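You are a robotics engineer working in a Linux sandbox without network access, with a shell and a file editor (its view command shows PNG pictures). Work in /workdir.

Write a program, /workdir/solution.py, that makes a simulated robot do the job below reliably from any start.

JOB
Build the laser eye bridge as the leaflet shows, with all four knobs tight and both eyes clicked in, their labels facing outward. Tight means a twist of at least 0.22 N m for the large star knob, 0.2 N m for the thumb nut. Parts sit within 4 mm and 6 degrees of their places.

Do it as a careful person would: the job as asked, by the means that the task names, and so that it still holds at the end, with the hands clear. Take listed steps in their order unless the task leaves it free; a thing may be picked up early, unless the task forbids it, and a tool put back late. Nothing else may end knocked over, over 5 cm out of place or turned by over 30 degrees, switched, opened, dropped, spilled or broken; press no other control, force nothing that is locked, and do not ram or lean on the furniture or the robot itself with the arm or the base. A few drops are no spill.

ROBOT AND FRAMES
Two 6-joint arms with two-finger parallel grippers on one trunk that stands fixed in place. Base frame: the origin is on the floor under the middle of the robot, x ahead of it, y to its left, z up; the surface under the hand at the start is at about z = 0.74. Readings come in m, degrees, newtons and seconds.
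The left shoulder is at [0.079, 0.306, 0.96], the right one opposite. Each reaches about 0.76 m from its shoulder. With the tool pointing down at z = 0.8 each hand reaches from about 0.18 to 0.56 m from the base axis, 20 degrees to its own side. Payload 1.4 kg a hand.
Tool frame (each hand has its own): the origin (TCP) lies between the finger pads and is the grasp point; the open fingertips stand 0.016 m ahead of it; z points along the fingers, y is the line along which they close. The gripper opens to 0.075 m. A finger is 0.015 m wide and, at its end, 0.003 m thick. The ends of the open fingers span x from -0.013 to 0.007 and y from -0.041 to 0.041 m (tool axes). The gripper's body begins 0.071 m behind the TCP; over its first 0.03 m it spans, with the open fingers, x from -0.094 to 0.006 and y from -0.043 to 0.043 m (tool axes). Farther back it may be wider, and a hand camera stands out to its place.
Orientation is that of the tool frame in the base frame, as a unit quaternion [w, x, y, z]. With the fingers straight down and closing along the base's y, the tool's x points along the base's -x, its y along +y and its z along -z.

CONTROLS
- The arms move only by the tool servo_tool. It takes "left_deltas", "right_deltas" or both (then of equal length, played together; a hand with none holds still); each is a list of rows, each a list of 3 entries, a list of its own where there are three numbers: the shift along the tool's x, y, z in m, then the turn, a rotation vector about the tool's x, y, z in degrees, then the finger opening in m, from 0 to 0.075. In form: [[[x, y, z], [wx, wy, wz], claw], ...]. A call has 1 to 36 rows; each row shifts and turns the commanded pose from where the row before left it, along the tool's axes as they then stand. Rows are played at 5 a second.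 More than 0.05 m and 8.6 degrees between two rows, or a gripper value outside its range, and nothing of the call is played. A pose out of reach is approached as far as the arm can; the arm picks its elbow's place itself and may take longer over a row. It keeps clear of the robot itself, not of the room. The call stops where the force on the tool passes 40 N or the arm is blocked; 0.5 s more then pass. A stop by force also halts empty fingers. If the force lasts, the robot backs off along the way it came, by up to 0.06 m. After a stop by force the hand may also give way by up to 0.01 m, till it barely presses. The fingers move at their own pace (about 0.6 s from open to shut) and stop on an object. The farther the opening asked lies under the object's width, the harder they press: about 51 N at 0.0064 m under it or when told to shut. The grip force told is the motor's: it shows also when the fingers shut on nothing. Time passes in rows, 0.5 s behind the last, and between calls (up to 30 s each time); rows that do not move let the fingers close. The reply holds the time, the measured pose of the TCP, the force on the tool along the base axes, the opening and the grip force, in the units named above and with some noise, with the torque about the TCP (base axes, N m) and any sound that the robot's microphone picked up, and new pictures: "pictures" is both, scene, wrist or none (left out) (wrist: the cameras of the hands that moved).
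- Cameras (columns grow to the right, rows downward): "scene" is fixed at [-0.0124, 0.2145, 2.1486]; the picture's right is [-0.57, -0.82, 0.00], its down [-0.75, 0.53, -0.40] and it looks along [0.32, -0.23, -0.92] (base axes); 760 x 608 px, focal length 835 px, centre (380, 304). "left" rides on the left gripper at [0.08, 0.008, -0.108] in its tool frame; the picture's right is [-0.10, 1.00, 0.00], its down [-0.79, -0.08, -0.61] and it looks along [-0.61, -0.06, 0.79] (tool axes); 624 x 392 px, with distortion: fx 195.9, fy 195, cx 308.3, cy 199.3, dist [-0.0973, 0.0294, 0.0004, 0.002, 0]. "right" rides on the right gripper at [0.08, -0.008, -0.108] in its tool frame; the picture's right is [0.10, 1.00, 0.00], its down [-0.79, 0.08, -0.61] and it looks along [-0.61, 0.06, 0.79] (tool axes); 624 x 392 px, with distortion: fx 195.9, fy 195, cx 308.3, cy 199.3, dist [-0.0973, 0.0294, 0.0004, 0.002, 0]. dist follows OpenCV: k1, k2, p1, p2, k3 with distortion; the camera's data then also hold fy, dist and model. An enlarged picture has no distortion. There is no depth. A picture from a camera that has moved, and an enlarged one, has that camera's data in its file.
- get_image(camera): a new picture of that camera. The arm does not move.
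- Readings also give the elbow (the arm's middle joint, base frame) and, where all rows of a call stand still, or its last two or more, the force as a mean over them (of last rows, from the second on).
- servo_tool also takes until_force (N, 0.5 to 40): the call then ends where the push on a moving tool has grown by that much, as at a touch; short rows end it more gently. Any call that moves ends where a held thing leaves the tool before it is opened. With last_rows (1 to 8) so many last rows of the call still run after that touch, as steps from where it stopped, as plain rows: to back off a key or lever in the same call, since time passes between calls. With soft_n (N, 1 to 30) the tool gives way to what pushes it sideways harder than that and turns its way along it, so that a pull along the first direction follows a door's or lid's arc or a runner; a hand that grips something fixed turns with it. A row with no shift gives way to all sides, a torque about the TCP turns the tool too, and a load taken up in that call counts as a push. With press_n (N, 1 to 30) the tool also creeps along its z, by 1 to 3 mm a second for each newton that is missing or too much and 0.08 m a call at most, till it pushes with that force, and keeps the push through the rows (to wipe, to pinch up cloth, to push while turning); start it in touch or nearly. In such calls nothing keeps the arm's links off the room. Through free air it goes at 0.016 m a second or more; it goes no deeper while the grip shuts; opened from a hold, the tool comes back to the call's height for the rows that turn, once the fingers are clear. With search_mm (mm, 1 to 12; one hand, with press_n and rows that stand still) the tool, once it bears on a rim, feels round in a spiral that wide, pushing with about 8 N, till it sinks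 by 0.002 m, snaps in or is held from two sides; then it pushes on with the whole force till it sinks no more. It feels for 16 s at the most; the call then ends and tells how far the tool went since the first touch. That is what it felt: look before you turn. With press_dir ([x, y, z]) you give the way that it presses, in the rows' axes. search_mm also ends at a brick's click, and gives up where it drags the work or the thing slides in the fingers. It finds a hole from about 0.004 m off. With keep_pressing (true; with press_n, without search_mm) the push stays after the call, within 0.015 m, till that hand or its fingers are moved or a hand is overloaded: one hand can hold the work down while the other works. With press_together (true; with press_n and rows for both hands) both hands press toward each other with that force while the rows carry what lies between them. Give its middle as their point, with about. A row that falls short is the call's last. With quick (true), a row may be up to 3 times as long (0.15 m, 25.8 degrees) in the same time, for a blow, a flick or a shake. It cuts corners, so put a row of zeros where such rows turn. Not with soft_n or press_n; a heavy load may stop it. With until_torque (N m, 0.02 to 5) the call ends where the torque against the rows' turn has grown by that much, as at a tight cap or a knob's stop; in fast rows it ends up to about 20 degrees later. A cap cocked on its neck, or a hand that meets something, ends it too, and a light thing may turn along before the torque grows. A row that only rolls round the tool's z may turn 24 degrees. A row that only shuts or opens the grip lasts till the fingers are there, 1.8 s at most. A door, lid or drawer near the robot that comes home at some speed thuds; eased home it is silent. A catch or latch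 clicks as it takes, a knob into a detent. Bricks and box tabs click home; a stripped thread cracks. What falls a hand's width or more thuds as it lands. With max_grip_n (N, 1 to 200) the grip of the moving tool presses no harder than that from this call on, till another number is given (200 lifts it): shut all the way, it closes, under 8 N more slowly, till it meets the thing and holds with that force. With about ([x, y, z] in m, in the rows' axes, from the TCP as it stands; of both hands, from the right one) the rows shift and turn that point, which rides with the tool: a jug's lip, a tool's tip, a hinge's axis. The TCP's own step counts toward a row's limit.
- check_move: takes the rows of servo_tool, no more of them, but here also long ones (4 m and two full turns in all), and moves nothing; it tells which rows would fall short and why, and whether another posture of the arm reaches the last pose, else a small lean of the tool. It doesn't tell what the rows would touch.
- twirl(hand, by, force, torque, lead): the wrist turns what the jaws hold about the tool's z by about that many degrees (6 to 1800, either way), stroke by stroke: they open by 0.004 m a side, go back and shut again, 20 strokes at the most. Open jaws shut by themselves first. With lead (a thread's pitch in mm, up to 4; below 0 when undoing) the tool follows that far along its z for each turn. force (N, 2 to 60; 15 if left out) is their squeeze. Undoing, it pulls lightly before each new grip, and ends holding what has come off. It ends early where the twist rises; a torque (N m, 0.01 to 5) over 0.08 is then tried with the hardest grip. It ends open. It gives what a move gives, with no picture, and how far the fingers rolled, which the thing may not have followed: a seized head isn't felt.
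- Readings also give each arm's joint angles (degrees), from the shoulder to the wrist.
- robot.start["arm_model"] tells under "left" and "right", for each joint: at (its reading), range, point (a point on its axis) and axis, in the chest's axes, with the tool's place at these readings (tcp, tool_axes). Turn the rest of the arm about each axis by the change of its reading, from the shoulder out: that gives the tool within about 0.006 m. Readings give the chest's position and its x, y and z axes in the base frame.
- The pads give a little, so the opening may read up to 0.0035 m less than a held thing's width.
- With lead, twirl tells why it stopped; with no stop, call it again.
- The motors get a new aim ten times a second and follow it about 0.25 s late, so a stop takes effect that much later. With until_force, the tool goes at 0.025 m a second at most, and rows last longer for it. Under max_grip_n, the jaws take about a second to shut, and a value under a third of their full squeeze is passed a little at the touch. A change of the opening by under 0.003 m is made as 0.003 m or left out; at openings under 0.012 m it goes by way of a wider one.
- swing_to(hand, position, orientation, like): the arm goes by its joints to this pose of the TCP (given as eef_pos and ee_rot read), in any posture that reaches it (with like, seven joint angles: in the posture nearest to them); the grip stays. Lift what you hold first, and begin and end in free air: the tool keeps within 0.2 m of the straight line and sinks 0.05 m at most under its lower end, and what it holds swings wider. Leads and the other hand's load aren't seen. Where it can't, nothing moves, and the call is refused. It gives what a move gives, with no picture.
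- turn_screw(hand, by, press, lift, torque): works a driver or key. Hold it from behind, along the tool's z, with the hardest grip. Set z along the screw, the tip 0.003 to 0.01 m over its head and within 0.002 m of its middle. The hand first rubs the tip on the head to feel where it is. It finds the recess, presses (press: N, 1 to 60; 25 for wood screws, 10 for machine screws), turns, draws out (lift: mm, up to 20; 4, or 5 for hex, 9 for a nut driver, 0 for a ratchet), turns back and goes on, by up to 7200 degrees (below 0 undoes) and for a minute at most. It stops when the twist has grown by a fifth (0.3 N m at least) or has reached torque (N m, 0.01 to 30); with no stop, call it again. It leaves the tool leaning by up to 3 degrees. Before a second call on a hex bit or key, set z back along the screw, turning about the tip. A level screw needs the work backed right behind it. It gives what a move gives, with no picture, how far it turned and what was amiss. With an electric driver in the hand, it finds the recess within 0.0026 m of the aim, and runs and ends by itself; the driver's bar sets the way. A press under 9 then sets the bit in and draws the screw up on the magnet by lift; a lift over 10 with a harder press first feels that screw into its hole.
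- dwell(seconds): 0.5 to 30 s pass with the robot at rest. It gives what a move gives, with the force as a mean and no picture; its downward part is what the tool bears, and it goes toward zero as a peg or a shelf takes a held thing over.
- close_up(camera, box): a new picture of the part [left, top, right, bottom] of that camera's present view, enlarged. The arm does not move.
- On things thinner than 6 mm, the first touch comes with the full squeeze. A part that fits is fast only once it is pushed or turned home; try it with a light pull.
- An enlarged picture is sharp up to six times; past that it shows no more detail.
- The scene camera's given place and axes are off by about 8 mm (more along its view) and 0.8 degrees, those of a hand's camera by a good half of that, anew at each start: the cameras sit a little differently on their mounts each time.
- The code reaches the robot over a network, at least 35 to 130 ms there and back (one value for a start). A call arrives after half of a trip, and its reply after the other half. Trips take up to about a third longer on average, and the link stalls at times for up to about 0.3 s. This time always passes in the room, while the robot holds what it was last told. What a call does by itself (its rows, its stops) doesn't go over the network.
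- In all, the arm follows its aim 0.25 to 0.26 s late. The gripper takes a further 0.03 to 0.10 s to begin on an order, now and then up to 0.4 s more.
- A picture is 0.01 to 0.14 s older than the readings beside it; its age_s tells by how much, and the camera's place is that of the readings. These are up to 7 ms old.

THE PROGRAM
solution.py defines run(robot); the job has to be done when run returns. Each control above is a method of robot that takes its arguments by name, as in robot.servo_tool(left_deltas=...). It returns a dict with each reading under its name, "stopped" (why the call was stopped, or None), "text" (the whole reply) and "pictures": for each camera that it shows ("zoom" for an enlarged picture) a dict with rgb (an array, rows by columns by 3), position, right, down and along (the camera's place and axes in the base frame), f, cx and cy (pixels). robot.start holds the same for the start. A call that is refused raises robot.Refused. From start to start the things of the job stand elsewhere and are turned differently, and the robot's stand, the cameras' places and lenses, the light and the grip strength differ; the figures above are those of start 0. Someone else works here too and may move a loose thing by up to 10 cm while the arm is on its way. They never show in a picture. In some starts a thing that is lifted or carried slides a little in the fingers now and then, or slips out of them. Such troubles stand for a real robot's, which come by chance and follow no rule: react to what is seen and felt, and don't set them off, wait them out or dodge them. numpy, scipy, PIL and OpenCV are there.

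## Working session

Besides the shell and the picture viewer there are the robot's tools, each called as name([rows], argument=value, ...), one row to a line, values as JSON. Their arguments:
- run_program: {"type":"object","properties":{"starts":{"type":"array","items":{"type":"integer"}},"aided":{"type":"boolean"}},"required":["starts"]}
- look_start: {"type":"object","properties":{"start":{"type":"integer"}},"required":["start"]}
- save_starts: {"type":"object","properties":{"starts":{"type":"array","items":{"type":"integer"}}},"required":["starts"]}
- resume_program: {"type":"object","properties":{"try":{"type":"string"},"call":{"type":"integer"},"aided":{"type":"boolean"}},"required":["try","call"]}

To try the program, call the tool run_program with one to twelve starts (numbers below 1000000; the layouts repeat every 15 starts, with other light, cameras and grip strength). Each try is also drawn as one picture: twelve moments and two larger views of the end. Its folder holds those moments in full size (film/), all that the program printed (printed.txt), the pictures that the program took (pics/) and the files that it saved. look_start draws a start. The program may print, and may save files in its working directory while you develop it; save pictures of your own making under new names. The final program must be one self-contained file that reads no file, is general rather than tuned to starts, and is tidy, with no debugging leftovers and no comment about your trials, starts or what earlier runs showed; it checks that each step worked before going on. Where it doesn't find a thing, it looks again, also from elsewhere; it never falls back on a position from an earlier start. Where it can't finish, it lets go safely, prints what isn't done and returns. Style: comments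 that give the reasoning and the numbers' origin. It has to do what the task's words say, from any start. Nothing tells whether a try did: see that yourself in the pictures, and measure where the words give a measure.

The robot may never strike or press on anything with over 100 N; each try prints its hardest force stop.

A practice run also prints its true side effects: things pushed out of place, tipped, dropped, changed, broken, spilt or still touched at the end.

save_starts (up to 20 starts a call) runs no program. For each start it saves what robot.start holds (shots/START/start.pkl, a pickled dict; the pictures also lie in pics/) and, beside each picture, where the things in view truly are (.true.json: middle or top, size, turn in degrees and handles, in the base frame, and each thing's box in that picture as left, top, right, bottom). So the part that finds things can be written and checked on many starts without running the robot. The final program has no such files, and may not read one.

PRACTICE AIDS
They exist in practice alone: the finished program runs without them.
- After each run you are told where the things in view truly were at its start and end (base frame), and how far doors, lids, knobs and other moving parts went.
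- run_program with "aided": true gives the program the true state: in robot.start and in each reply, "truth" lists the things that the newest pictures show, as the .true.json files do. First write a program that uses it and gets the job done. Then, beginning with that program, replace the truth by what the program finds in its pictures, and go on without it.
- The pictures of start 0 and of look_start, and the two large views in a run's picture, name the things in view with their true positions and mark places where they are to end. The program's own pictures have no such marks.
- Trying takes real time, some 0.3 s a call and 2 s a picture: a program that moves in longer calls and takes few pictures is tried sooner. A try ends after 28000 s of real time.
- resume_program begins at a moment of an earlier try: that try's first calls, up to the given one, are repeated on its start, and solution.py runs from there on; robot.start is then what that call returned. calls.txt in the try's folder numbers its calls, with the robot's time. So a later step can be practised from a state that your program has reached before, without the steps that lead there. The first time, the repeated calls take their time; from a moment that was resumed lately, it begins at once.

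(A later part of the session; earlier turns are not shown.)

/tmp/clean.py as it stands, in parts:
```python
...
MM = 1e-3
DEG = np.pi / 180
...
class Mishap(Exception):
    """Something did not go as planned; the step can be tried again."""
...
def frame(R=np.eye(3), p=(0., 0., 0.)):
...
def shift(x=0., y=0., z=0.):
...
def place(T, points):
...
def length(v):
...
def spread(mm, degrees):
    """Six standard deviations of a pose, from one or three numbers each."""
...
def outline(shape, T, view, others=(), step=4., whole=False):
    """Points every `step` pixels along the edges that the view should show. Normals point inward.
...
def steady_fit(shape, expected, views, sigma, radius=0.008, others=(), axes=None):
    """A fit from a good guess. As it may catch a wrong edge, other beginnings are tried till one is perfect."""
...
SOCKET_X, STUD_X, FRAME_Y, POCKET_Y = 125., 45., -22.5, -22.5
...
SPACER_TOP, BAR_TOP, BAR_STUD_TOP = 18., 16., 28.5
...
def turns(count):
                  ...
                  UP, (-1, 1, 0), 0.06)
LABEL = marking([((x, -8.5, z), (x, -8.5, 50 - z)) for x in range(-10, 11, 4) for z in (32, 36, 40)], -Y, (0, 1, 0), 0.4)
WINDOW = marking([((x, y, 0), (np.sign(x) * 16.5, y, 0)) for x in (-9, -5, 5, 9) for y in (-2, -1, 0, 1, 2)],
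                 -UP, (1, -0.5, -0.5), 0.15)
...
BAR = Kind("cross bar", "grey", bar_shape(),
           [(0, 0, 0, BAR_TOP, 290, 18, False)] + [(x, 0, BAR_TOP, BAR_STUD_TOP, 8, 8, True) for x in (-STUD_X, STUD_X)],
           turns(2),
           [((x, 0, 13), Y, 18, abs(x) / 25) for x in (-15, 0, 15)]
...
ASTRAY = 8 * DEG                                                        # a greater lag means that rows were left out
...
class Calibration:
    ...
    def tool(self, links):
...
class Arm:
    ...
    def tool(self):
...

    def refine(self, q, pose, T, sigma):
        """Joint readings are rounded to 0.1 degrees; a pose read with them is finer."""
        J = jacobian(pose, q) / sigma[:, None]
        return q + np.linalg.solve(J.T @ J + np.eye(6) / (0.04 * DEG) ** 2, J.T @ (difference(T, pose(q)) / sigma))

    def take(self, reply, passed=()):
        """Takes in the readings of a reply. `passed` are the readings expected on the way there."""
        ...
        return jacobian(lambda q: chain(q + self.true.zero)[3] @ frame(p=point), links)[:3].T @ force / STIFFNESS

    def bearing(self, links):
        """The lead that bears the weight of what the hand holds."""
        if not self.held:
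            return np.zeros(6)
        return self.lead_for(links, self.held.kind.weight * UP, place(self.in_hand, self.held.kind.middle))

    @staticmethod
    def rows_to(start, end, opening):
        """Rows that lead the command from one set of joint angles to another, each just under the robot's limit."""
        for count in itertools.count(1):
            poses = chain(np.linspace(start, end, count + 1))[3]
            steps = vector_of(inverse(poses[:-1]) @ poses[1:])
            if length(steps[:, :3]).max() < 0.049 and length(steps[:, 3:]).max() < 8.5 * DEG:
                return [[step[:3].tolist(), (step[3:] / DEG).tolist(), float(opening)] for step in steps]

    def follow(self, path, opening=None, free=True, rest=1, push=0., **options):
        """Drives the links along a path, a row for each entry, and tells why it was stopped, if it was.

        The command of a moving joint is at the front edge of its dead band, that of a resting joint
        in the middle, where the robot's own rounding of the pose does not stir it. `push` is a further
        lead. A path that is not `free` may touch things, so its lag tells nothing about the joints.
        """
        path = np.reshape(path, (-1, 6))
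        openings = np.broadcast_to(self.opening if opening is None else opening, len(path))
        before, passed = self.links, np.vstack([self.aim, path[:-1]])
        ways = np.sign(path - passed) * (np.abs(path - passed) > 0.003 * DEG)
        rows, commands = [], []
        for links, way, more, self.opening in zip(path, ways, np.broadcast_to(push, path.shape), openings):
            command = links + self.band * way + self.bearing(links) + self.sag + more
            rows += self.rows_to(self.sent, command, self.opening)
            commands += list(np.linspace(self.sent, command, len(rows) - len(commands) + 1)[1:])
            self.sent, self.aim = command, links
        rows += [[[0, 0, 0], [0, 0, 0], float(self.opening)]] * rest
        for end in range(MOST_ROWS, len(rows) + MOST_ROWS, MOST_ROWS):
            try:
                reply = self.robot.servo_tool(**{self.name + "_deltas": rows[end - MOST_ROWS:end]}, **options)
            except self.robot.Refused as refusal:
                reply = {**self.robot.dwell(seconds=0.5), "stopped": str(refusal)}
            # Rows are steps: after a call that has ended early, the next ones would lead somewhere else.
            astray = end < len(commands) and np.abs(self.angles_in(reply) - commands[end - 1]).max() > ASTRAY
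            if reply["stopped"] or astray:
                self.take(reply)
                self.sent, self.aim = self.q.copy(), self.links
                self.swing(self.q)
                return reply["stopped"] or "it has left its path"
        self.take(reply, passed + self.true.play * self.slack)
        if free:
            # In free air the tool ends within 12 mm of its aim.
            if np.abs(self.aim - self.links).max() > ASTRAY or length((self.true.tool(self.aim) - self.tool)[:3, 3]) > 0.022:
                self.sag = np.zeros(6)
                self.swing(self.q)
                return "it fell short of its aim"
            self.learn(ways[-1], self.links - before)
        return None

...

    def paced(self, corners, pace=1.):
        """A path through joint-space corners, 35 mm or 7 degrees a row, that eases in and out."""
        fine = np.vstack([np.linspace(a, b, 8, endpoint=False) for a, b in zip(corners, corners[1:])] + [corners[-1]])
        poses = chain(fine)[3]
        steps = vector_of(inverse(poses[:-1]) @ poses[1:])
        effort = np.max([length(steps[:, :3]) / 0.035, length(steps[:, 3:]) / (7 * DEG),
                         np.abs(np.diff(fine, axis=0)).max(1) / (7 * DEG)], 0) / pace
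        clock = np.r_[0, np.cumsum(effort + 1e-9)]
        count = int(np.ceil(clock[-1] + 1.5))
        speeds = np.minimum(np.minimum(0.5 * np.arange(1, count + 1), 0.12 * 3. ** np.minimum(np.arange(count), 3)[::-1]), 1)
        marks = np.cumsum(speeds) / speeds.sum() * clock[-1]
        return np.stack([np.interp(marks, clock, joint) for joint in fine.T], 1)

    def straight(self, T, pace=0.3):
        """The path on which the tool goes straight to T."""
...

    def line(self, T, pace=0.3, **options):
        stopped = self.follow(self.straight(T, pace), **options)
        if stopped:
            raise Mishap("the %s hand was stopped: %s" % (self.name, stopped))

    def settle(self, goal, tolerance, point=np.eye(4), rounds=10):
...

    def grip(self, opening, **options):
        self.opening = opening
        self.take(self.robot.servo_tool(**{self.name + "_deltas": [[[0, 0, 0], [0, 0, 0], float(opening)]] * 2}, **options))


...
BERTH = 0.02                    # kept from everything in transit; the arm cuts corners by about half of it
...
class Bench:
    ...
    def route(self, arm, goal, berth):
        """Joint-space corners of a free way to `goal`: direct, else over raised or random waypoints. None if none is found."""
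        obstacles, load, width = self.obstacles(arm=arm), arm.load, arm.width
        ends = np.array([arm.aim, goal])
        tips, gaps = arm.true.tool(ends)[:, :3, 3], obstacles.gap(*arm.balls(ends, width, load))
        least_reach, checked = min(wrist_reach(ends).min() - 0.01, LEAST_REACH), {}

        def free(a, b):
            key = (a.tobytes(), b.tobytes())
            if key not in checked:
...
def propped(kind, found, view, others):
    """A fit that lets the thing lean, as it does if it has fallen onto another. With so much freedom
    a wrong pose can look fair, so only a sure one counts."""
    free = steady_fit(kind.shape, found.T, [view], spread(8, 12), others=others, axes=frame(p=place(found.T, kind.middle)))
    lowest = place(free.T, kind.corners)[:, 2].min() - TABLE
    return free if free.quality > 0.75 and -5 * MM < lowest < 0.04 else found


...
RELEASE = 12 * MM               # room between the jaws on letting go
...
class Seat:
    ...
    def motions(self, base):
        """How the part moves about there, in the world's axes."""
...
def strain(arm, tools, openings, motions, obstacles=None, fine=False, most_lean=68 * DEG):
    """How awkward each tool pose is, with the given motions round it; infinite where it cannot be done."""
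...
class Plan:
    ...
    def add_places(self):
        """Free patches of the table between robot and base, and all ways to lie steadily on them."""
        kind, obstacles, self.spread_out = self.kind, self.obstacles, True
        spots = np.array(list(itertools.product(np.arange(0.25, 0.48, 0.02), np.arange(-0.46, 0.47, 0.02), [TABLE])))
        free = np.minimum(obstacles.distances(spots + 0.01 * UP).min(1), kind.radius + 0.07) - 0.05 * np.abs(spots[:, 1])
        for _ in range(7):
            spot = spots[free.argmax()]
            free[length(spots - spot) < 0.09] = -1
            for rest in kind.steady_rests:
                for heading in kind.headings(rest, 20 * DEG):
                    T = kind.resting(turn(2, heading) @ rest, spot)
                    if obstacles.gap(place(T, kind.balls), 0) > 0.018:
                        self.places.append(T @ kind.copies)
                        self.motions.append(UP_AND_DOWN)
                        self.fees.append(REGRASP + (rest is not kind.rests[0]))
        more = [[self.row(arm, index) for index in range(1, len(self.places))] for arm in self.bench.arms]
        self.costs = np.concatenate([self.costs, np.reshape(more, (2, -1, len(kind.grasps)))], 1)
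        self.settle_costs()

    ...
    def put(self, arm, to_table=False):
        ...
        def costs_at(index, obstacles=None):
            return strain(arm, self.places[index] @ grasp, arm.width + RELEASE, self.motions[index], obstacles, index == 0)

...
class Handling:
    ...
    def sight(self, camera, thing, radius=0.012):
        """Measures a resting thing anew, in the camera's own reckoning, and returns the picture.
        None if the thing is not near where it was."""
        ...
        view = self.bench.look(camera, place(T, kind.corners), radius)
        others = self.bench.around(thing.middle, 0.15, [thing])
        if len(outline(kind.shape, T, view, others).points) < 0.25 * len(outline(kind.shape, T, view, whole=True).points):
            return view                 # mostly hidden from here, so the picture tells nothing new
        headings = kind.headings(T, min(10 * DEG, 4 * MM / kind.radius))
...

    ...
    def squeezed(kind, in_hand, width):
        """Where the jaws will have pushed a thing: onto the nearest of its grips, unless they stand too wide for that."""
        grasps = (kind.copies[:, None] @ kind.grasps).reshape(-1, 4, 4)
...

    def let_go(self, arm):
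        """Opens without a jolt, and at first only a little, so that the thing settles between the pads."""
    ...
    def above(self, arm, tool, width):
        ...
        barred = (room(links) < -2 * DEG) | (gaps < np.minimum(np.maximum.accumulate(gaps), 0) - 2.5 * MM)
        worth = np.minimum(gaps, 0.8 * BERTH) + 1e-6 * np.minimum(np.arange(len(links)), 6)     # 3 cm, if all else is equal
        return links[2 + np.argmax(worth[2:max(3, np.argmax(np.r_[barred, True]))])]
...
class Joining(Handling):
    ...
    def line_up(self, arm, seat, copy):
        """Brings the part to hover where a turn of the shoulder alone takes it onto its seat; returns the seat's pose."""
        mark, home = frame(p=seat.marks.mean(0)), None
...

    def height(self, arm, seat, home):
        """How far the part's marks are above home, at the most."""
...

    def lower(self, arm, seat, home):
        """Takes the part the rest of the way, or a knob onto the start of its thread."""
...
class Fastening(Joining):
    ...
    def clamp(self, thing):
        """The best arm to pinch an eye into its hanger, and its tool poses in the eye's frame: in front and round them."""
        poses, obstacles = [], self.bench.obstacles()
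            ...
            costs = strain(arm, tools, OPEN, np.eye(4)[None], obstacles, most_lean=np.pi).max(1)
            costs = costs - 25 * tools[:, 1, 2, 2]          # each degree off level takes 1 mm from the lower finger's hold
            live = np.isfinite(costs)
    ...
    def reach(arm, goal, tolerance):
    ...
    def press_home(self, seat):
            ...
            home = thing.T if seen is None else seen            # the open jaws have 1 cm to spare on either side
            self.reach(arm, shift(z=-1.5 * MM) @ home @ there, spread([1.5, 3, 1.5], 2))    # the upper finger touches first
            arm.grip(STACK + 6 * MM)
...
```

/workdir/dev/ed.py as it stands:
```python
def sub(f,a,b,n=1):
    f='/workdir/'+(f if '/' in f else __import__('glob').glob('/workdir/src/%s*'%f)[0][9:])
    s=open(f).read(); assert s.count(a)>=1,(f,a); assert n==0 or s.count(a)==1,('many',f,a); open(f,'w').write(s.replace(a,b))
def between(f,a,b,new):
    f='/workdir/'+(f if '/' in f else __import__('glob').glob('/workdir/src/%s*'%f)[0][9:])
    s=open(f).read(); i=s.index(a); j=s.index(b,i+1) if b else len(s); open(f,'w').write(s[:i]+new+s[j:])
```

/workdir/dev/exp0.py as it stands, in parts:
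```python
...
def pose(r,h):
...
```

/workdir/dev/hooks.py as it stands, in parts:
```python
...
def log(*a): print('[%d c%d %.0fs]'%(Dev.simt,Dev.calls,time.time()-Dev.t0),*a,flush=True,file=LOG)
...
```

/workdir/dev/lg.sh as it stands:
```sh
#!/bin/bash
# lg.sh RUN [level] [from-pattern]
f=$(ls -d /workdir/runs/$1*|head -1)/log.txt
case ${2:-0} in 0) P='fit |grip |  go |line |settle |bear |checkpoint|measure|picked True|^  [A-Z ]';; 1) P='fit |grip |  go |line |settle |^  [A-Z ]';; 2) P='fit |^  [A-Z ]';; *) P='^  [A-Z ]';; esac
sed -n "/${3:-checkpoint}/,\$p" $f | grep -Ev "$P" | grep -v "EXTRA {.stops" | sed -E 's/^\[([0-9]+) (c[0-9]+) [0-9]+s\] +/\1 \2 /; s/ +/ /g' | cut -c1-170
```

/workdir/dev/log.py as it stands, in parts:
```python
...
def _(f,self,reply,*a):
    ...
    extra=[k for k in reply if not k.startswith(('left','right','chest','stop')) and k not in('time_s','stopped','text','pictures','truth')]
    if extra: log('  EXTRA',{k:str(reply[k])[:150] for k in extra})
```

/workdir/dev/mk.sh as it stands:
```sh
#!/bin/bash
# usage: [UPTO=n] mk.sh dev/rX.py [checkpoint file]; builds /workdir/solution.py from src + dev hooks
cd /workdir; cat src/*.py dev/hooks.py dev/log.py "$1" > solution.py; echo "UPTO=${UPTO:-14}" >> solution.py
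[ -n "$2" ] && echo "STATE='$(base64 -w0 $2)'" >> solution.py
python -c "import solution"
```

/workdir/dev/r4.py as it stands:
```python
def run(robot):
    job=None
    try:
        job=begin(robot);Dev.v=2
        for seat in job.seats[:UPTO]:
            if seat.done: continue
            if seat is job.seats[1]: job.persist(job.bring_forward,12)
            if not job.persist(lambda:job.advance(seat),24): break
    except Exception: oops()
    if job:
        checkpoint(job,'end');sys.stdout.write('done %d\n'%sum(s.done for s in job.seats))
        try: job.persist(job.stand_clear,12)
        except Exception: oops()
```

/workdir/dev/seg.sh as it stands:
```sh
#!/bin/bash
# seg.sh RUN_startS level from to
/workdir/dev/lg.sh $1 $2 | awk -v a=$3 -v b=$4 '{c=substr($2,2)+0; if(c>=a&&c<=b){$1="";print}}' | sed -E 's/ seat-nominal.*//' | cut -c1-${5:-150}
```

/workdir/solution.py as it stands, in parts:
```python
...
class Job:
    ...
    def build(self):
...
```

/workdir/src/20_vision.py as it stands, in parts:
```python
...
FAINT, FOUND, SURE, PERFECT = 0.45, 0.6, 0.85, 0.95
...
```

```bash
cd /workdir && cat > /tmp/e4.py <<'EOF'
exec(open('/workdir/dev/ed.py').read())
sub('30','for z in (32, 36, 40)], -Y, (0, 1, 0), 0.4)','for z in (32, 36, 40)],\n                -Y, (0, 1, 0), 0.4)')
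sub('30','''290, 18, False)] + [(x, 0, BAR_TOP, BAR_STUD_TOP, 8, 8, True) for x in (-STUD_X, STUD_X)],
           turns(2),''','''290, 18, False)]
           + [(x, 0, BAR_TOP, BAR_STUD_TOP, 8, 8, True) for x in (-STUD_X, STUD_X)], turns(2),''')
sub('40','''            # In free air the tool ends within 12 mm of its aim.
            if np.abs(self.aim - self.links).max() > ASTRAY or length((self.true.tool(self.aim) - self.tool)[:3, 3]) > 0.022:''',
'''            short = length((self.true.tool(self.aim) - self.tool)[:3, 3])       # in free air, 12 mm at most
            if np.abs(self.aim - self.links).max() > ASTRAY or short > 0.022:''')
sub('40','''        speeds = np.minimum(np.minimum(0.5 * np.arange(1, count + 1), 0.12 * 3. ** np.minimum(np.arange(count), 3)[::-1]), 1)
''','''        rising, falling = 0.5 * np.arange(1, count + 1), 0.12 * 3. ** np.minimum(np.arange(count), 3)[::-1]
        speeds = np.minimum(np.minimum(rising, falling), 1)
''')
sub('40','''        self.opening = opening
        self.take(self.robot.servo_tool(**{self.name + "_deltas": [[[0, 0, 0], [0, 0, 0], float(opening)]] * 2}, **options))''',
'''        self.opening = opening
        self.take(self.robot.servo_tool(**{self.name + "_deltas": self.still_rows(2)}))''')
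sub('40','def grip(self, opening, **options):','def grip(self, opening):')
sub('40','''rows += [[[0, 0, 0], [0, 0, 0], float(self.opening)]] * rest''','rows += self.still_rows(rest)')
sub('40','''    def follow(self, path''','''    def still_rows(self, count):
        return [[[0, 0, 0], [0, 0, 0], float(self.opening)]] * count

    def follow(self, path''')
sub('40','    def refine(self, q,','    @staticmethod\n    def refine(q,')
sub('40','    def paced(self, corners','    @staticmethod\n    def paced(corners')
sub('70','    def let_go(self, arm)','    @staticmethod\n    def let_go(arm)')
sub('75','    def height(self, arm','    @staticmethod\n    def height(arm')
sub('75','    def lower(self, arm','    @staticmethod\n    def lower(arm')
sub('50','''"""Joint-space corners of a free way to `goal`: direct, else over raised or random waypoints. None if none is found."""''',
'''"""Joint-space corners of a free way to `goal`, if any: direct, else over raised or random waypoints."""''')
sub('55','''    free = steady_fit(kind.shape, found.T, [view], spread(8, 12), others=others, axes=frame(p=place(found.T, kind.middle)))
''','''    middle = frame(p=place(found.T, kind.middle))
    free = steady_fit(kind.shape, found.T, [view], spread(8, 12), others=others, axes=middle)
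''')
sub('60','''kind.radius + 0.07) - 0.05 * np.abs(spots[:, 1])
''','''kind.radius + 0.07)
        free = free - 0.05 * np.abs(spots[:, 1])            # near the middle, both hands can reach
''')
sub('60','''            return strain(arm, self.places[index] @ grasp, arm.width + RELEASE, self.motions[index], obstacles, index == 0)''',
'''            tools = self.places[index] @ grasp
            return strain(arm, tools, arm.width + RELEASE, self.motions[index], obstacles, index == 0)''')
sub('70','''        if len(outline(kind.shape, T, view, others).points) < 0.25 * len(outline(kind.shape, T, view, whole=True).points):
''','''        shown, whole = outline(kind.shape, T, view, others), outline(kind.shape, T, view, whole=True)
        if len(shown.points) < 0.25 * len(whole.points):
''')
sub('70','onto the nearest of its grips, unless they stand too wide for that."""','onto its nearest grip, unless they stand too wide for that."""')
sub('70','''        worth = np.minimum(gaps, 0.8 * BERTH) + 1e-6 * np.minimum(np.arange(len(links)), 6)     # 3 cm, if all else is equal''',
'''        worth = np.minimum(gaps, 0.8 * BERTH) + 1e-6 * np.minimum(np.arange(len(links)), 6)     # on a tie, 3 cm''')
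sub('75','''takes it onto its seat; returns the seat's pose."""''','''takes it onto its seat.
        Returns the seat's pose."""''')
sub('80','''and its tool poses in the eye's frame: in front and round them."""''','''and its two tool poses in the eye's frame:
        in front of the pair, and round it."""''')
sub('80','''            costs = costs - 25 * tools[:, 1, 2, 2]          # each degree off level takes 1 mm from the lower finger's hold''',
'''            costs = costs - 25 * tools[:, 1, 2, 2]      # a degree off level takes 1 mm from the lower finger's hold''')
sub('80','''            self.reach(arm, shift(z=-1.5 * MM) @ home @ there, spread([1.5, 3, 1.5], 2))    # the upper finger touches first''',
'''            low = shift(z=-1.5 * MM) @ home @ there             # so that the upper finger touches first
            self.reach(arm, low, spread([1.5, 3, 1.5], 2))''')
EOF
python /tmp/e4.py; grep -n "\.grip(.*,.*=\|follow(.*opening\|opening=" src/*.py | head; python dev/build.py /tmp/clean.py; grep -n "follow(" src/*.py
```

```text
src/40_arm.py:201:    def follow(self, path, opening=None, free=True, rest=1, push=0., **options):
src/50_bench.py:170:    def go(self, arm, goal, opening=None):
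unused []
2748 lines
src/40_arm.py:201:    def follow(self, path, opening=None, free=True, rest=1, push=0., **options):
src/40_arm.py:277:        stopped = self.follow(self.straight(T, pace), **options)
src/40_arm.py:300:        stopped = self.follow(self.aim + np.outer(shares, step), **options)
src/40_arm.py:308:        return self.follow(path, free=False, rest=2, push=push, **options)
src/50_bench.py:183:        stopped = arm.follow(arm.paced(way, max(share, 0.4)))
src/70_hand.py:197:        arm.follow(arm.straight(shift(z=-2.5 * MM) @ tool, 0.15), free=False)
src/80_screw.py:73:            arm.follow(arm.paced(np.vstack([arm.links, arm.true.links(poses(angle(), 0, 15 * DEG))]), 1.15))
```

```bash
cd /workdir && cat > /tmp/e5.py <<'EOF'
exec(open('/workdir/dev/ed.py').read())
sub('40','def follow(self, path, opening=None, free=True','def follow(self, path, free=True')
sub('40','''        openings = np.broadcast_to(self.opening if opening is None else opening, len(path))
''','')
sub('40','for links, way, more, self.opening in zip(path, ways, np.broadcast_to(push, path.shape), openings):','for links, way, more in zip(path, ways, np.broadcast_to(push, path.shape)):')
sub('40','''    def line(self, T, pace=0.3, **options):
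        stopped = self.follow(self.straight(T, pace), **options)
        if stopped:
            raise Mishap("the %s hand was stopped: %s" % (self.name, stopped))
''','''    def drive(self, path, **options):
        stopped = self.follow(path, **options)
        if stopped:
            raise Mishap("the %s hand did not get there (%s)" % (self.name, stopped))

    def line(self, T, pace=0.3, **options):
        self.drive(self.straight(T, pace), **options)
''')
sub('40','''        stopped = self.follow(self.aim + np.outer(shares, step), **options)
        if stopped:
            raise Mishap("the %s hand was stopped: %s" % (self.name, stopped))
''','''        self.drive(self.aim + np.outer(shares, step), **options)
''')
sub('50','''        stopped = arm.follow(arm.paced(way, max(share, 0.4)))
        if stopped:
            raise Mishap("the %s hand was stopped on its way: %s" % (arm.name, stopped))
''','''        arm.drive(arm.paced(way, max(share, 0.4)))
''')
sub('80','arm.follow(arm.paced(np.vstack','arm.drive(arm.paced(np.vstack')
sub('dev/log.py','''    if extra: log(''','''    if 'out of reach' in reply.get('text',''): log('  OOR',[l[:200] for l in reply['text'].splitlines() if 'out of reach' in l],self.links/DEG)
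    if extra: log(''')
EOF
python /tmp/e5.py; python dev/build.py /tmp/clean.py; cat dev/hooks.py | head -70; cat dev/mis.sh; sed -n 196,240p src/40_arm.py
```

```text
unused []
2746 lines
# ---- dev hooks ----
import pickle,time,os,sys,traceback
np.set_printoptions(suppress=True,precision=2,linewidth=200)
class Dev: n=0;calls=0;t0=time.time();bench=None;simt=0;save=True
def log(*a): print('[%d c%d %.0fs]'%(Dev.simt,Dev.calls,time.time()-Dev.t0),*a,flush=True,file=LOG)
LOG=open('log.txt','a') if os.path.exists('solution.py') and os.getcwd()!='/workdir' else sys.stdout
def oops(): traceback.print_exc(file=LOG);LOG.flush();sys.stdout.write(traceback.format_exc().splitlines()[-1]+'\n')
def ps(T): return '(%s | %s)'%(' '.join('%.1f'%v for v in T[:3,3]/MM),' '.join('%.1f'%v for v in Rotation.from_matrix(T[:3,:3]).as_euler('ZYX')/DEG))
def ds(d): return '[%s | %s]'%(' '.join('%.2f'%v for v in d[:3]/MM),' '.join('%.2f'%v for v in d[3:]/DEG))
def snap(view,items,label,others=()):
    Dev.n+=1
    im=view.image.clip(0,255).astype(np.uint8).copy()
    for k,(sh,T) in enumerate(items):
        for p in outline(sh,T,view,others,6).pixels: cv2.circle(im,tuple(np.round(p*16).astype(int).tolist()),14,((255,255,0),(0,255,255),(255,0,255))[k%3],-1,cv2.LINE_AA,4)
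    if view.camera!='scene': im=im[::-1,::-1].copy()
    cv2.putText(im,'%d c%d %s'%(Dev.n,Dev.calls,label),(3,14),0,0.5,(255,255,255),1,cv2.LINE_AA)
    cv2.imwrite('d%04d.jpg'%Dev.n,im[:,:,::-1],[1,88]);return Dev.n
class Spy:
    def __init__(s,robot): s.r=robot;s.start=robot.start;s.Refused=robot.Refused
    def __getattr__(s,n):
        f=getattr(s.__dict__['r'],n)
        def g(**k):
            Dev.calls+=1;r=f(**k);Dev.simt=r.get('time_s',Dev.simt)
            if r.get('stopped'): log('STOPPED',n,r['stopped'])
            for l in r.get('text','').split('\n'):
                if 'sound' in l or 'heard' in l: log('SOUND',l)
            return r
        return g
def wrap(owner,name):
    def deco(g):
        f=getattr(owner,name) if not isinstance(owner,dict) else owner[name]
        h=lambda *a,**k:g(f,*a,**k)
        if isinstance(owner,dict): owner[name]=h
        else: setattr(owner,name,h)
    return deco
NAMES={id(v.shape):v.name for v in list(globals().values()) if isinstance(v,Kind)}
import io,base64,zlib
KINDS={v.name:v for v in list(globals().values()) if isinstance(v,Kind)}
class Pk(pickle.Pickler):
    def persistent_id(s,o):
        if isinstance(o,Kind): return ('k',o.name)
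        if isinstance(o,Spy): return ('r',0)
        if isinstance(o,np.ndarray) and o.size>20000: return ('z',o.shape,str(o.dtype))
        if isinstance(o,dict) and 'time_s' in o: return ('n',0)
        if isinstance(o,type) and o.__name__ in globals() and globals()[o.__name__] is o and o.__module__ not in('collections','scipy.spatial._qhull'): return ('c',o.__name__)
class Un(pickle.Unpickler):
    def persistent_load(s,p):
        return {'k':lambda:KINDS[p[1]],'r':lambda:Dev.spy,'s':lambda:KINDS[p[1]].shape,'z':lambda:np.zeros(p[1],p[2]),'n':lambda:None,'c':lambda:globals()[p[1]]}[p[0]]()
def checkpoint(job,label=''):
    f=io.BytesIO();Pk(f).dump((job.bench,[(s.thing,s.done,s.home) for s in job.seats],Dev.calls,Dev.n,Dev.simt));open('ck%04d.bin'%Dev.calls,'wb').write(zlib.compress(f.getvalue()));log('=== checkpoint',Dev.calls,label)
def restore(robot,b64):
    Dev.spy=Spy(robot);bench,th,Dev.calls,Dev.n,Dev.simt=Un(io.BytesIO(zlib.decompress(base64.b64decode(b64)))).load()
    job=Job.__new__(Job);job.bench=bench;job.survey=Survey(bench);job.hands=[c for c in globals().values() if isinstance(c,type) and issubclass(c,Handling)][-1](bench);job.seats=leaflet_steps()
    for s,t in zip(job.seats,th):
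        if isinstance(t,tuple): s.thing,s.done,s.home=(*t,None)[:3];continue
        s.thing=t;s.done=t is not None
        if t is not None and s.kind is not SPACER: t.T[:3,3]=(bench.all_of(BASE)[0].T@s.local)[:3,3]
        elif t is not None: t.T=bench.all_of(BASE)[0].T@s.local
    for t in bench.things: t.__dict__.setdefault('sure',not(t.loose and t.kind.markings))
    bench.__dict__.setdefault('lost',[]);job.fumbles=0
    for a in bench.arms: a.heard='';a.reply=robot.start;a.calibrate(a.true.x)
    return job
STATE=None

import copy as _copy
def dump(n,views,**k):
    V=[]
    for v in views:
        w=_copy.copy(v);w.image=w.mask=w.grains=None;V.append((w,cv2.imencode('.jpg',v.image.astype(np.uint8),[1,97,cv2.IMWRITE_JPEG_SAMPLING_FACTOR,cv2.IMWRITE_JPEG_SAMPLING_FACTOR_444])[1].tobytes(),cv2.imencode('.png',v.mask)[1].tobytes()))
    class P2(Pk):
#!/bin/bash
# mishaps per run
for d in /workdir/runs/$1*; do echo "== ${d##*/} $(tail -1 $d/printed.txt)"; grep -E "PRINT|STOPPED|EXTRA|SIGHT|ASIDE|picked False|scan [a-z]+ [-+]|Error|GiveUp" $d/log.txt | grep -v "torque grew\|raise \|EXTRA {.stops\|picked False" | sed -E 's/^\[([0-9]+) (c[0-9]+) [0-9]+s\] +/\2 /; s/PRINT Step not done, as //; s/; trying again.//; s/; the commanded.*//; s/ +/ /g; s/in hand pinch//' | awk -v from=${2:-75} '{c=substr($1,2)+0; if(c>0&&c<from)next; k=$0; sub(/^c[0-9]+ /,"",k); if(k==p){n++}else{if(p!="")print l (n>1?" x" n:""); l=substr($0,1,150);p=k;n=1}} END{print l (n>1?" x" n:"")}'; done
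                return [[step[:3].tolist(), (step[3:] / DEG).tolist(), float(opening)] for step in steps]

    def still_rows(self, count):
        return [[[0, 0, 0], [0, 0, 0], float(self.opening)]] * count

    def follow(self, path, free=True, rest=1, push=0., **options):
        """Drives the links along a path, a row for each entry, and tells why it was stopped, if it was.

        The command of a moving joint is at the front edge of its dead band, that of a resting joint
        in the middle, where the robot's own rounding of the pose does not stir it. `push` is a further
        lead. A path that is not `free` may touch things, so its lag tells nothing about the joints.
        """
        path = np.reshape(path, (-1, 6))
        before, passed = self.links, np.vstack([self.aim, path[:-1]])
        ways = np.sign(path - passed) * (np.abs(path - passed) > 0.003 * DEG)
        rows, commands = [], []
        for links, way, more in zip(path, ways, np.broadcast_to(push, path.shape)):
            command = links + self.band * way + self.bearing(links) + self.sag + more
            rows += self.rows_to(self.sent, command, self.opening)
            commands += list(np.linspace(self.sent, command, len(rows) - len(commands) + 1)[1:])
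            self.sent, self.aim = command, links
        rows += self.still_rows(rest)
        for end in range(MOST_ROWS, len(rows) + MOST_ROWS, MOST_ROWS):
            try:
                reply = self.robot.servo_tool(**{self.name + "_deltas": rows[end - MOST_ROWS:end]}, **options)
            except self.robot.Refused as refusal:
                reply = {**self.robot.dwell(seconds=0.5), "stopped": str(refusal)}
            # Rows are steps: after a call that has ended early, the next ones would lead somewhere else.
            astray = end < len(commands) and np.abs(self.angles_in(reply) - commands[end - 1]).max() > ASTRAY
            if reply["stopped"] or astray:
                self.take(reply)
                self.sent, self.aim = self.q.copy(), self.links
                self.swing(self.q)
                return reply["stopped"] or "it has left its path"
        self.take(reply, passed + self.true.play * self.slack)
        if free:
            short = length((self.true.tool(self.aim) - self.tool)[:3, 3])       # in free air, 12 mm at most
            if np.abs(self.aim - self.links).max() > ASTRAY or short > 0.022:
                self.sag = np.zeros(6)
                self.swing(self.q)
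                return "it fell short of its aim"
            self.learn(ways[-1], self.links - before)
        return None

    def learn(self, way, moved):
```

```bash
cd /workdir && dev/mk.sh dev/r4.py && cp -r src src_run042
```

```text
(no output)
```

run_program(starts=[65,66,67,68,69,70])

```text
start 65: the program ran to its end; ended at 2250 s after 1315 calls; force stops 0; side effects: none; picture: runs/042_start65/film.png
truly, at the start (base frame, m): cross bar middle [0.619, -0.218, 0.754], turned -67.0 degrees; bridge post middle [0.63, 0.42, 0.823], turned -90.0 degrees; height spacer middle [0.574, 0.131, 0.749], turned -69.0 degrees; sensor hanger middle [0.583, -0.406, 0.769], turned -148.0 degrees; bridge post middle [0.63, 0.36, 0.823], turned -90.0 degrees; height spacer middle [0.276, 0.366, 0.749], turned 129.0 degrees; sensor hanger middle [0.262, 0.053, 0.769], turned 70.0 degrees; reflector strip middle [0.436, -0.24, 0.748], turned 176.0 degrees; large star knob middle [0.583, 0.275, 0.753], turned 101.0 degrees; thumb nut middle [0.624, 0.223, 0.753], turned 16.0 degrees; laser eye middle [0.342, -0.061, 0.748], turned 79.0 degrees; large star knob middle [0.418, 0.556, 0.753], turned -55.0 degrees; thumb nut middle [0.555, 0.34, 0.753], turned -128.0 degrees; laser eye middle [0.395, -0.173, 0.748], turned -107.0 degrees
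truly, at the end (base frame, m): cross bar middle [0.505, 0.1, 0.893], turned -90.0 degrees; bridge post middle [0.505, 0.225, 0.827], turned -91.0 degrees; height spacer middle [0.505, -0.024, 0.87], turned -101.0 degrees; sensor hanger middle [0.493, 0.054, 0.87], turned -91.0 degrees; bridge post middle [0.505, -0.025, 0.827], turned -91.0 degrees; height spacer middle [0.505, 0.225, 0.87], turned -15.0 degrees; sensor hanger middle [0.494, 0.144, 0.87], turned -90.0 degrees; reflector strip middle [0.483, 0.1, 0.756], turned 90.0 degrees; large star knob middle [0.505, -0.025, 0.908], turned 109.0 degrees; thumb nut middle [0.505, 0.145, 0.912], turned 16.0 degrees; laser eye middle [0.482, 0.055, 0.87], turned -90.0 degrees; large star knob middle [0.505, 0.225, 0.908], turned -114.0 degrees; thumb nut middle [0.505, 0.055, 0.912], turned -179.0 degrees; laser eye middle [0.482, 0.144, 0.87], turned -91.0 degrees
done 14

start 66: the program ran to its end; ended at 2558 s after 1511 calls; force stops 0; side effects: none; picture: runs/042_start66/film.png
truly, at the start (base frame, m): cross bar middle [0.619, -0.233, 0.754], turned -87.0 degrees; bridge post middle [0.63, 0.27, 0.823], turned -90.0 degrees; height spacer middle [0.408, -0.043, 0.749], turned 44.0 degrees; sensor hanger middle [0.756, -0.32, 0.769], turned -125.0 degrees; bridge post middle [0.63, 0.21, 0.823], turned -90.0 degrees; height spacer middle [0.672, 0.084, 0.749], turned 17.0 degrees; sensor hanger middle [0.362, -0.464, 0.769], turned -42.0 degrees; reflector strip middle [0.675, -0.447, 0.748], turned -81.0 degrees; large star knob middle [0.436, 0.423, 0.753], turned 68.0 degrees; thumb nut middle [0.283, 0.147, 0.753], turned 177.0 degrees; laser eye middle [0.47, -0.495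, 0.748], turned 70.0 degrees; large star knob middle [0.597, 0.076, 0.753], turned 16.0 degrees; thumb nut middle [0.551, 0.28, 0.753], turned -154.0 degrees; laser eye middle [0.545, -0.31, 0.748], turned -12.0 degrees
truly, at the end (base frame, m): cross bar middle [0.506, -0.051, 0.893], turned -90.0 degrees; bridge post middle [0.505, -0.175, 0.827], turned -91.0 degrees; height spacer middle [0.505, -0.175, 0.87], turned 22.0 degrees; sensor hanger middle [0.494, -0.005, 0.87], turned -90.0 degrees; bridge post middle [0.505, 0.075, 0.827], turned -91.0 degrees; height spacer middle [0.505, 0.074, 0.87], turned 1.0 degrees; sensor hanger middle [0.494, -0.095, 0.87], turned -90.0 degrees; reflector strip middle [0.482, -0.05, 0.756], turned 90.0 degrees; large star knob middle [0.505, -0.175, 0.908], turned -80.0 degrees; thumb nut middle [0.506, -0.096, 0.912], turned 111.0 degrees; laser eye middle [0.483, -0.095, 0.87], turned -90.0 degrees; large star knob middle [0.505, 0.075, 0.908], turned -2.0 degrees; thumb nut middle [0.506, -0.006, 0.912], turned 175.0 degrees; laser eye middle [0.483, -0.005, 0.87], turned -90.0 degrees
done 14

start 67: the program ran to its end; ended at 1133 s after 717 calls; force stops 0; side effects: none; picture: runs/042_start67/film.png
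truly, at the start (base frame, m): cross bar middle [0.626, -0.08, 0.754], turned 75.0 degrees; bridge post middle [0.63, 0.27, 0.823], turned -90.0 degrees; height spacer middle [0.552, 0.299, 0.749], turned -128.0 degrees; sensor hanger middle [0.442, -0.122, 0.769], turned -86.0 degrees; bridge post middle [0.63, 0.21, 0.823], turned -90.0 degrees; height spacer middle [0.343, 0.282, 0.749], turned -56.0 degrees; sensor hanger middle [0.602, -0.322, 0.769], turned -30.0 degrees; reflector strip middle [0.338, -0.34, 0.748], turned 55.0 degrees; large star knob middle [0.419, 0.047, 0.753], turned 86.0 degrees; thumb nut middle [0.627, 0.343, 0.753], turned -20.0 degrees; laser eye middle [0.371, -0.228, 0.748], turned 122.0 degrees; large star knob middle [0.421, 0.218, 0.753], turned 2.0 degrees; thumb nut middle [0.476, 0.34, 0.753], turned 88.0 degrees; laser eye middle [0.534, -0.424, 0.748], turned 47.0 degrees
truly, at the end (base frame, m): cross bar middle [0.505, -0.051, 0.893], turned 90.0 degrees; bridge post middle [0.505, -0.175, 0.827], turned -92.0 degrees; height spacer middle [0.505, 0.075, 0.87], turned -156.0 degrees; sensor hanger middle [0.292, 0.108, 0.769], turned -20.0 degrees; bridge post middle [0.505, 0.075, 0.827], turned -90.0 degrees; height spacer middle [0.505, -0.174, 0.87], turned -29.0 degrees; sensor hanger middle [0.602, -0.322, 0.769], turned -30.0 degrees; reflector strip middle [0.483, -0.05, 0.756], turned -90.0 degrees; large star knob middle [0.505, -0.175, 0.908], turned 95.0 degrees; thumb nut middle [0.627, 0.343, 0.753], turned -20.0 degrees; laser eye middle [0.371, -0.228, 0.748], turned 122.0 degrees; large star knob middle [0.688, 0.194, 0.753], turned 4.0 degrees; thumb nut middle [0.476, 0.34, 0.753], turned 88.0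 degrees; laser eye middle [0.534, -0.424, 0.748], turned 47.0 degrees
<run_path>.GiveUp: the star knob is nowhere to be seen
done 7

start 68: the program ran to its end; ended at 2239 s after 1348 calls; force stops 0; side effects: none; picture: runs/042_start68/film.png
truly, at the start (base frame, m): cross bar middle [0.345, 0.086, 0.754], turned -84.0 degrees; bridge post middle [0.63, 0.42, 0.823], turned -90.0 degrees; height spacer middle [0.564, 0.223, 0.749], turned 147.0 degrees; sensor hanger middle [0.489, -0.425, 0.769], turned -51.0 degrees; bridge post middle [0.63, 0.36, 0.823], turned -90.0 degrees; height spacer middle [0.679, 0.275, 0.749], turned 72.0 degrees; sensor hanger middle [0.455, -0.103, 0.769], turned -22.0 degrees; reflector strip middle [0.443, -0.286, 0.748], turned 69.0 degrees; large star knob middle [0.426, 0.11, 0.753], turned -17.0 degrees; thumb nut middle [0.525, 0.43, 0.753], turned -111.0 degrees; laser eye middle [0.762, -0.323, 0.748], turned -75.0 degrees; large star knob middle [0.579, 0.173, 0.753], turned 83.0 degrees; thumb nut middle [0.741, 0.272, 0.753], turned 42.0 degrees; laser eye middle [0.556, -0.092, 0.748], turned -113.0 degrees
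truly, at the end (base frame, m): cross bar middle [0.504, 0.099, 0.893], turned -90.0 degrees; bridge post middle [0.505, 0.225, 0.827], turned -92.0 degrees; height spacer middle [0.505, 0.224, 0.87], turned 159.0 degrees; sensor hanger middle [0.493, 0.145, 0.87], turned -90.0 degrees; bridge post middle [0.505, -0.025, 0.827], turned 179.0 degrees; height spacer middle [0.504, -0.025, 0.87], turned 30.0 degrees; sensor hanger middle [0.493, 0.055, 0.87], turned -90.0 degrees; reflector strip middle [0.483, 0.1, 0.756], turned 90.0 degrees; large star knob middle [0.505, -0.025, 0.908], turned -8.0 degrees; thumb nut middle [0.504, 0.054, 0.912], turned -180.0 degrees; laser eye middle [0.481, 0.145, 0.87], turned -90.0 degrees; large star knob middle [0.505, 0.225, 0.908], turned 130.0 degrees; thumb nut middle [0.504, 0.144, 0.912], turned -7.0 degrees; laser eye middle [0.481, 0.055, 0.87], turned -90.0 degrees
solution.py:2770: UserWarning: Gimbal lock detected. Setting third angle to zero since it is not possible to uniquely determine all angles.
  h=lambda *a,**k:g(f,*a,**k)
done 14

start 69: the program ran to its end; ended at 2369 s after 1385 calls; force stops 0; side effects: none; picture: runs/042_start69/film.png
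truly, at the start (base frame, m): cross bar middle [0.662, -0.242, 0.754], turned 3.0 degrees; bridge post middle [0.63, 0.42, 0.823], turned -90.0 degrees; height spacer middle [0.599, 0.532, 0.749], turned 154.0 degrees; sensor hanger middle [0.422, -0.265, 0.769], turned -178.0 degrees; bridge post middle [0.63, 0.36, 0.823], turned -90.0 degrees; height spacer middle [0.251, 0.452, 0.749], turned 88.0 degrees; sensor hanger middle [0.585, -0.342, 0.769], turned 93.0 degrees; reflector strip middle [0.405, -0.138, 0.748], turned 153.0 degrees; large star knob middle [0.594, 0.244, 0.753], turned 141.0 degrees; thumb nut middle [0.382, 0.141, 0.753], turned 107.0 degrees; laser eye middle [0.562, -0.103, 0.748], turned -9.0 degrees; large star knob middle [0.566, 0.144, 0.753], turned -147.0 degrees; thumb nut middle [0.442, 0.299, 0.753], turned -46.0 degrees; laser eye middle [0.405, 0.016, 0.748], turned -127.0 degrees
truly, at the end (base frame, m): cross bar middle [0.505, 0.099, 0.893], turned 90.0 degrees; bridge post middle [0.505, 0.225, 0.827], turned -91.0 degrees; sensor hanger middle [0.494, 0.055, 0.87], turned -90.0 degrees; bridge post middle [0.505, -0.025, 0.827], turned 179.0 degrees; height spacer middle [0.504, 0.225, 0.87], turned -70.0 degrees; sensor hanger middle [0.493, 0.145, 0.87], turned -90.0 degrees; reflector strip middle [0.483, 0.1, 0.756], turned 90.0 degrees; large star knob middle [0.505, 0.225, 0.908], turned 128.0 degrees; thumb nut middle [0.505, 0.144, 0.912], turned 69.0 degrees; laser eye middle [0.482, 0.145, 0.87], turned -90.0 degrees; large star knob middle [0.505, -0.025, 0.908], turned 165.0 degrees; thumb nut middle [0.505, 0.054, 0.912], turned -3.0 degrees; laser eye middle [0.482, 0.055, 0.87], turned -90.0 degrees
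done 14

start 70: the program ran to its end; ended at 2317 s after 1367 calls; force stops 0; side effects: none; picture: runs/042_start70/film.png
truly, at the start (base frame, m): cross bar middle [0.698, -0.297, 0.754], turned -106.0 degrees; bridge post middle [0.63, 0.42, 0.823], turned -90.0 degrees; height spacer middle [0.545, 0.503, 0.749], turned -38.0 degrees; sensor hanger middle [0.416, 0.013, 0.769], turned 172.0 degrees; bridge post middle [0.63, 0.36, 0.823], turned -90.0 degrees; height spacer middle [0.597, 0.114, 0.749], turned 66.0 degrees; sensor hanger middle [0.477, -0.179, 0.769], turned -65.0 degrees; reflector strip middle [0.559, -0.338, 0.748], turned 56.0 degrees; large star knob middle [0.474, 0.361, 0.753], turned -66.0 degrees; thumb nut middle [0.357, 0.172, 0.753], turned -75.0 degrees; laser eye middle [0.38, -0.106, 0.748], turned -136.0 degrees; large star knob middle [0.66, 0.498, 0.753], turned 24.0 degrees; thumb nut middle [0.595, 0.215, 0.753], turned -179.0 degrees; laser eye middle [0.227, -0.124, 0.748], turned -179.0 degrees
truly, at the end (base frame, m): cross bar middle [0.505, 0.099, 0.893], turned -90.0 degrees; bridge post middle [0.505, 0.225, 0.827], turned -91.0 degrees; height spacer middle [0.504, -0.025, 0.87], turned -98.0 degrees; sensor hanger middle [0.494, 0.145, 0.87], turned -90.0 degrees; bridge post middle [0.505, -0.025, 0.827], turned 179.0 degrees; height spacer middle [0.505, 0.225, 0.87], turned 75.0 degrees; sensor hanger middle [0.494, 0.054, 0.87], turned -90.0 degrees; reflector strip middle [0.483, 0.1, 0.756], turned -90.0 degrees; large star knob middle [0.505, -0.025, 0.908], turned -78.0 degrees; thumb nut middle [0.505, 0.054, 0.912], turned -3.0 degrees; laser eye middle [0.482, 0.146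, 0.87], turned -90.0 degrees; large star knob middle [0.505, 0.225, 0.908], turned -1.0 degrees; thumb nut middle [0.505, 0.144, 0.912], turned 178.0 degrees; laser eye middle [0.482, 0.054, 0.87], turned -90.0 degrees
done 14
```

```bash
cd /workdir; dev/mis.sh 042; grep -h OOR runs/042*/log.txt | cut -c1-220 | head; dev/seg.sh 042_start67 1 640 720 150 | tail -40
```

```text
== 042_start65 done 14
c496 scan scene -thumb nut [561. 335. 756.] +thumb nut [510. 323. 756.] up[-0. -0. 1.]
c1177 the laser eye has slid in the fingers
c1233 EXTRA {'heard': 'snap'} x2
== 042_start66 done 14
c79 scan scene +leaflet [864. -43. 849.] up[-0. 0. 1.] +post [457. -19. 749.] up[1. 0.3 0. ] +star knob [278. 143. 757.] up[-0.8 0. 0.6] +laser eye [4
c111 SIGHT post True [-0.13 130.56 1.82 | 179.61 5.05 -0.05] pic 2
c115 SIGHT post False [0.00 0.00 0.00 | 0.00 0.00 0.00] pic 0
c117 scan scene +post [631. 270. 811.] up[-0. -0. 1.]
c127 the right hand did not get there (it fell short of its aim) x2
c140 scan scene +laser eye [ 546. -311. 750.] up[-0. 1. 0.]
c250 the left hand did not get there (it fell short of its aim)
c441 SIGHT star knob False [0.00 0.00 0.00 | 0.00 0.00 0.00] pic 0
c446 scan scene +star knob [597. 76. 757.] up[ 0. -0. 1.]
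c469 scan scene +thumb nut [283. 146. 756.] up[-0. -0. 1.]
c622 SIGHT star knob False [0.00 0.00 0.00 | 0.00 0.00 0.00] pic 0
c632 scan scene +star knob [661. 84. 757.] up[-0. -0. 1.]
c1418 EXTRA {'heard': 'snap'} x2
== 042_start67 done 7
c78 scan left +reflector strip [ 337. -345. 748.] up[-0. -0. 1.] +laser eye [ 371. -233. 748.] up[ 0. -1. 0.] +hanger [ 435. -127. 760.] up[ 0. -0. 1.
c95 scan right +hanger [ 599. -332. 759.] up[-0. -0. 1.]
c327 the cross bar is out of reach
c332 scan scene +cross bar [626. -84. 748.] up[-0. 0. 1.]
c603 EXTRA {'heard': 'thud'}
c615 the star knob does not sit in its place
c620 SIGHT star knob False [0.00 0.00 0.00 | 0.00 0.00 0.00] pic 0
<run_path>.GiveUp: the star knob is nowhere to be seen
== 042_start68 done 14
c1240 EXTRA {'heard': 'snap'}
c1254 SIGHT laser eye False [0.00 0.00 0.00 | 0.00 0.00 0.00] pic 0
c1259 scan scene +laser eye [ 699. -336. 751.] up[0. 1. 0.]
c1291 SIGHT laser eye True [6.17 0.00 0.58 | -1.80 -1.50 0.35] pic 480
c1341 EXTRA {'heard': 'snap'}
== 042_start69 done 14
c78 scan scene +leaflet [849. 72. 848.] up[0. 0. 1.] +rack [633. 386. 754.] up[-0. 0. 1.] +post [633. 356. 812.] up[-0. 0. 1.] +post [633. 416. 812.] 
c97 scan right +reflector strip [ 403. -142. 749.] up[ 0. -0. 1.]
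c130 scan scene -laser eye [ 362. -120. 765.] -laser eye [ 397. -138. 765.] +laser eye [404. 12. 750.] up[-0. -1. 0.] +laser eye [ 559. -108. 751.] up
c762 STOPPED servo_tool stopped in row 6 (right hand): the held thing left the tool
c763 the right hand did not get there (stopped in row 6 (right hand): the held thing left the tool
c771 scan scene +hanger [ 536. -356. 758.] up[-0. -0.9 0.5]
c1302 EXTRA {'heard': 'snap'} x2
== 042_start70 done 14
c101 the reflector strip cannot be made out in the hand x4
c150 ASIDE reflector strip
c163 scan scene +reflector strip [ 326. -179. 749.] up[-0. 0. 1.]
c1270 EXTRA {'heard': 'snap'} x2
[426 c241 477s]   OOR ["left hand out of reach, approached as far as the arm can: row 1 (row 1: the arm can't take that pose from this posture; short by 0.0 m and 3.0 degrees)"] [-47.07  53.82  77.59 -12.51  -5.76  -4.63
[432 c244 480s]   OOR ["left hand out of reach, approached as far as the arm can: row 1 (row 1: the arm can't take that pose from this posture; short by 0.0 m and 5.0 degrees)"] [-47.09  55.25  70.18  -3.63  -5.66  -5.07
[435 c249 483s]   OOR ['left hand out of reach, approached as far as the arm can: row 1 (row 1: the arm is stretched; short by 0.004 m and 1.0 degrees)'] [-47.13  68.51  28.65  36.82  -5.45  -5.26]
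 c640 scan left
 c643 scan left
 c647 scan left
 c651 scan right
 c654 scan left
 c657 scan right
 c661 scan left
 c665 scan right
 c668 scan right
 c671 scan left
 c676 scan right
 c679 scan scene
 c682 scan left
 c685 scan left
 c687 scan left
 c689 scan left
 c692 scan left
 c694 scan left
 c698 scan right
 c701 scan right
 c703 scan right
 c706 scan right
 c710 scan right
 c715 scan right
 c715 === checkpoint 715 end
```

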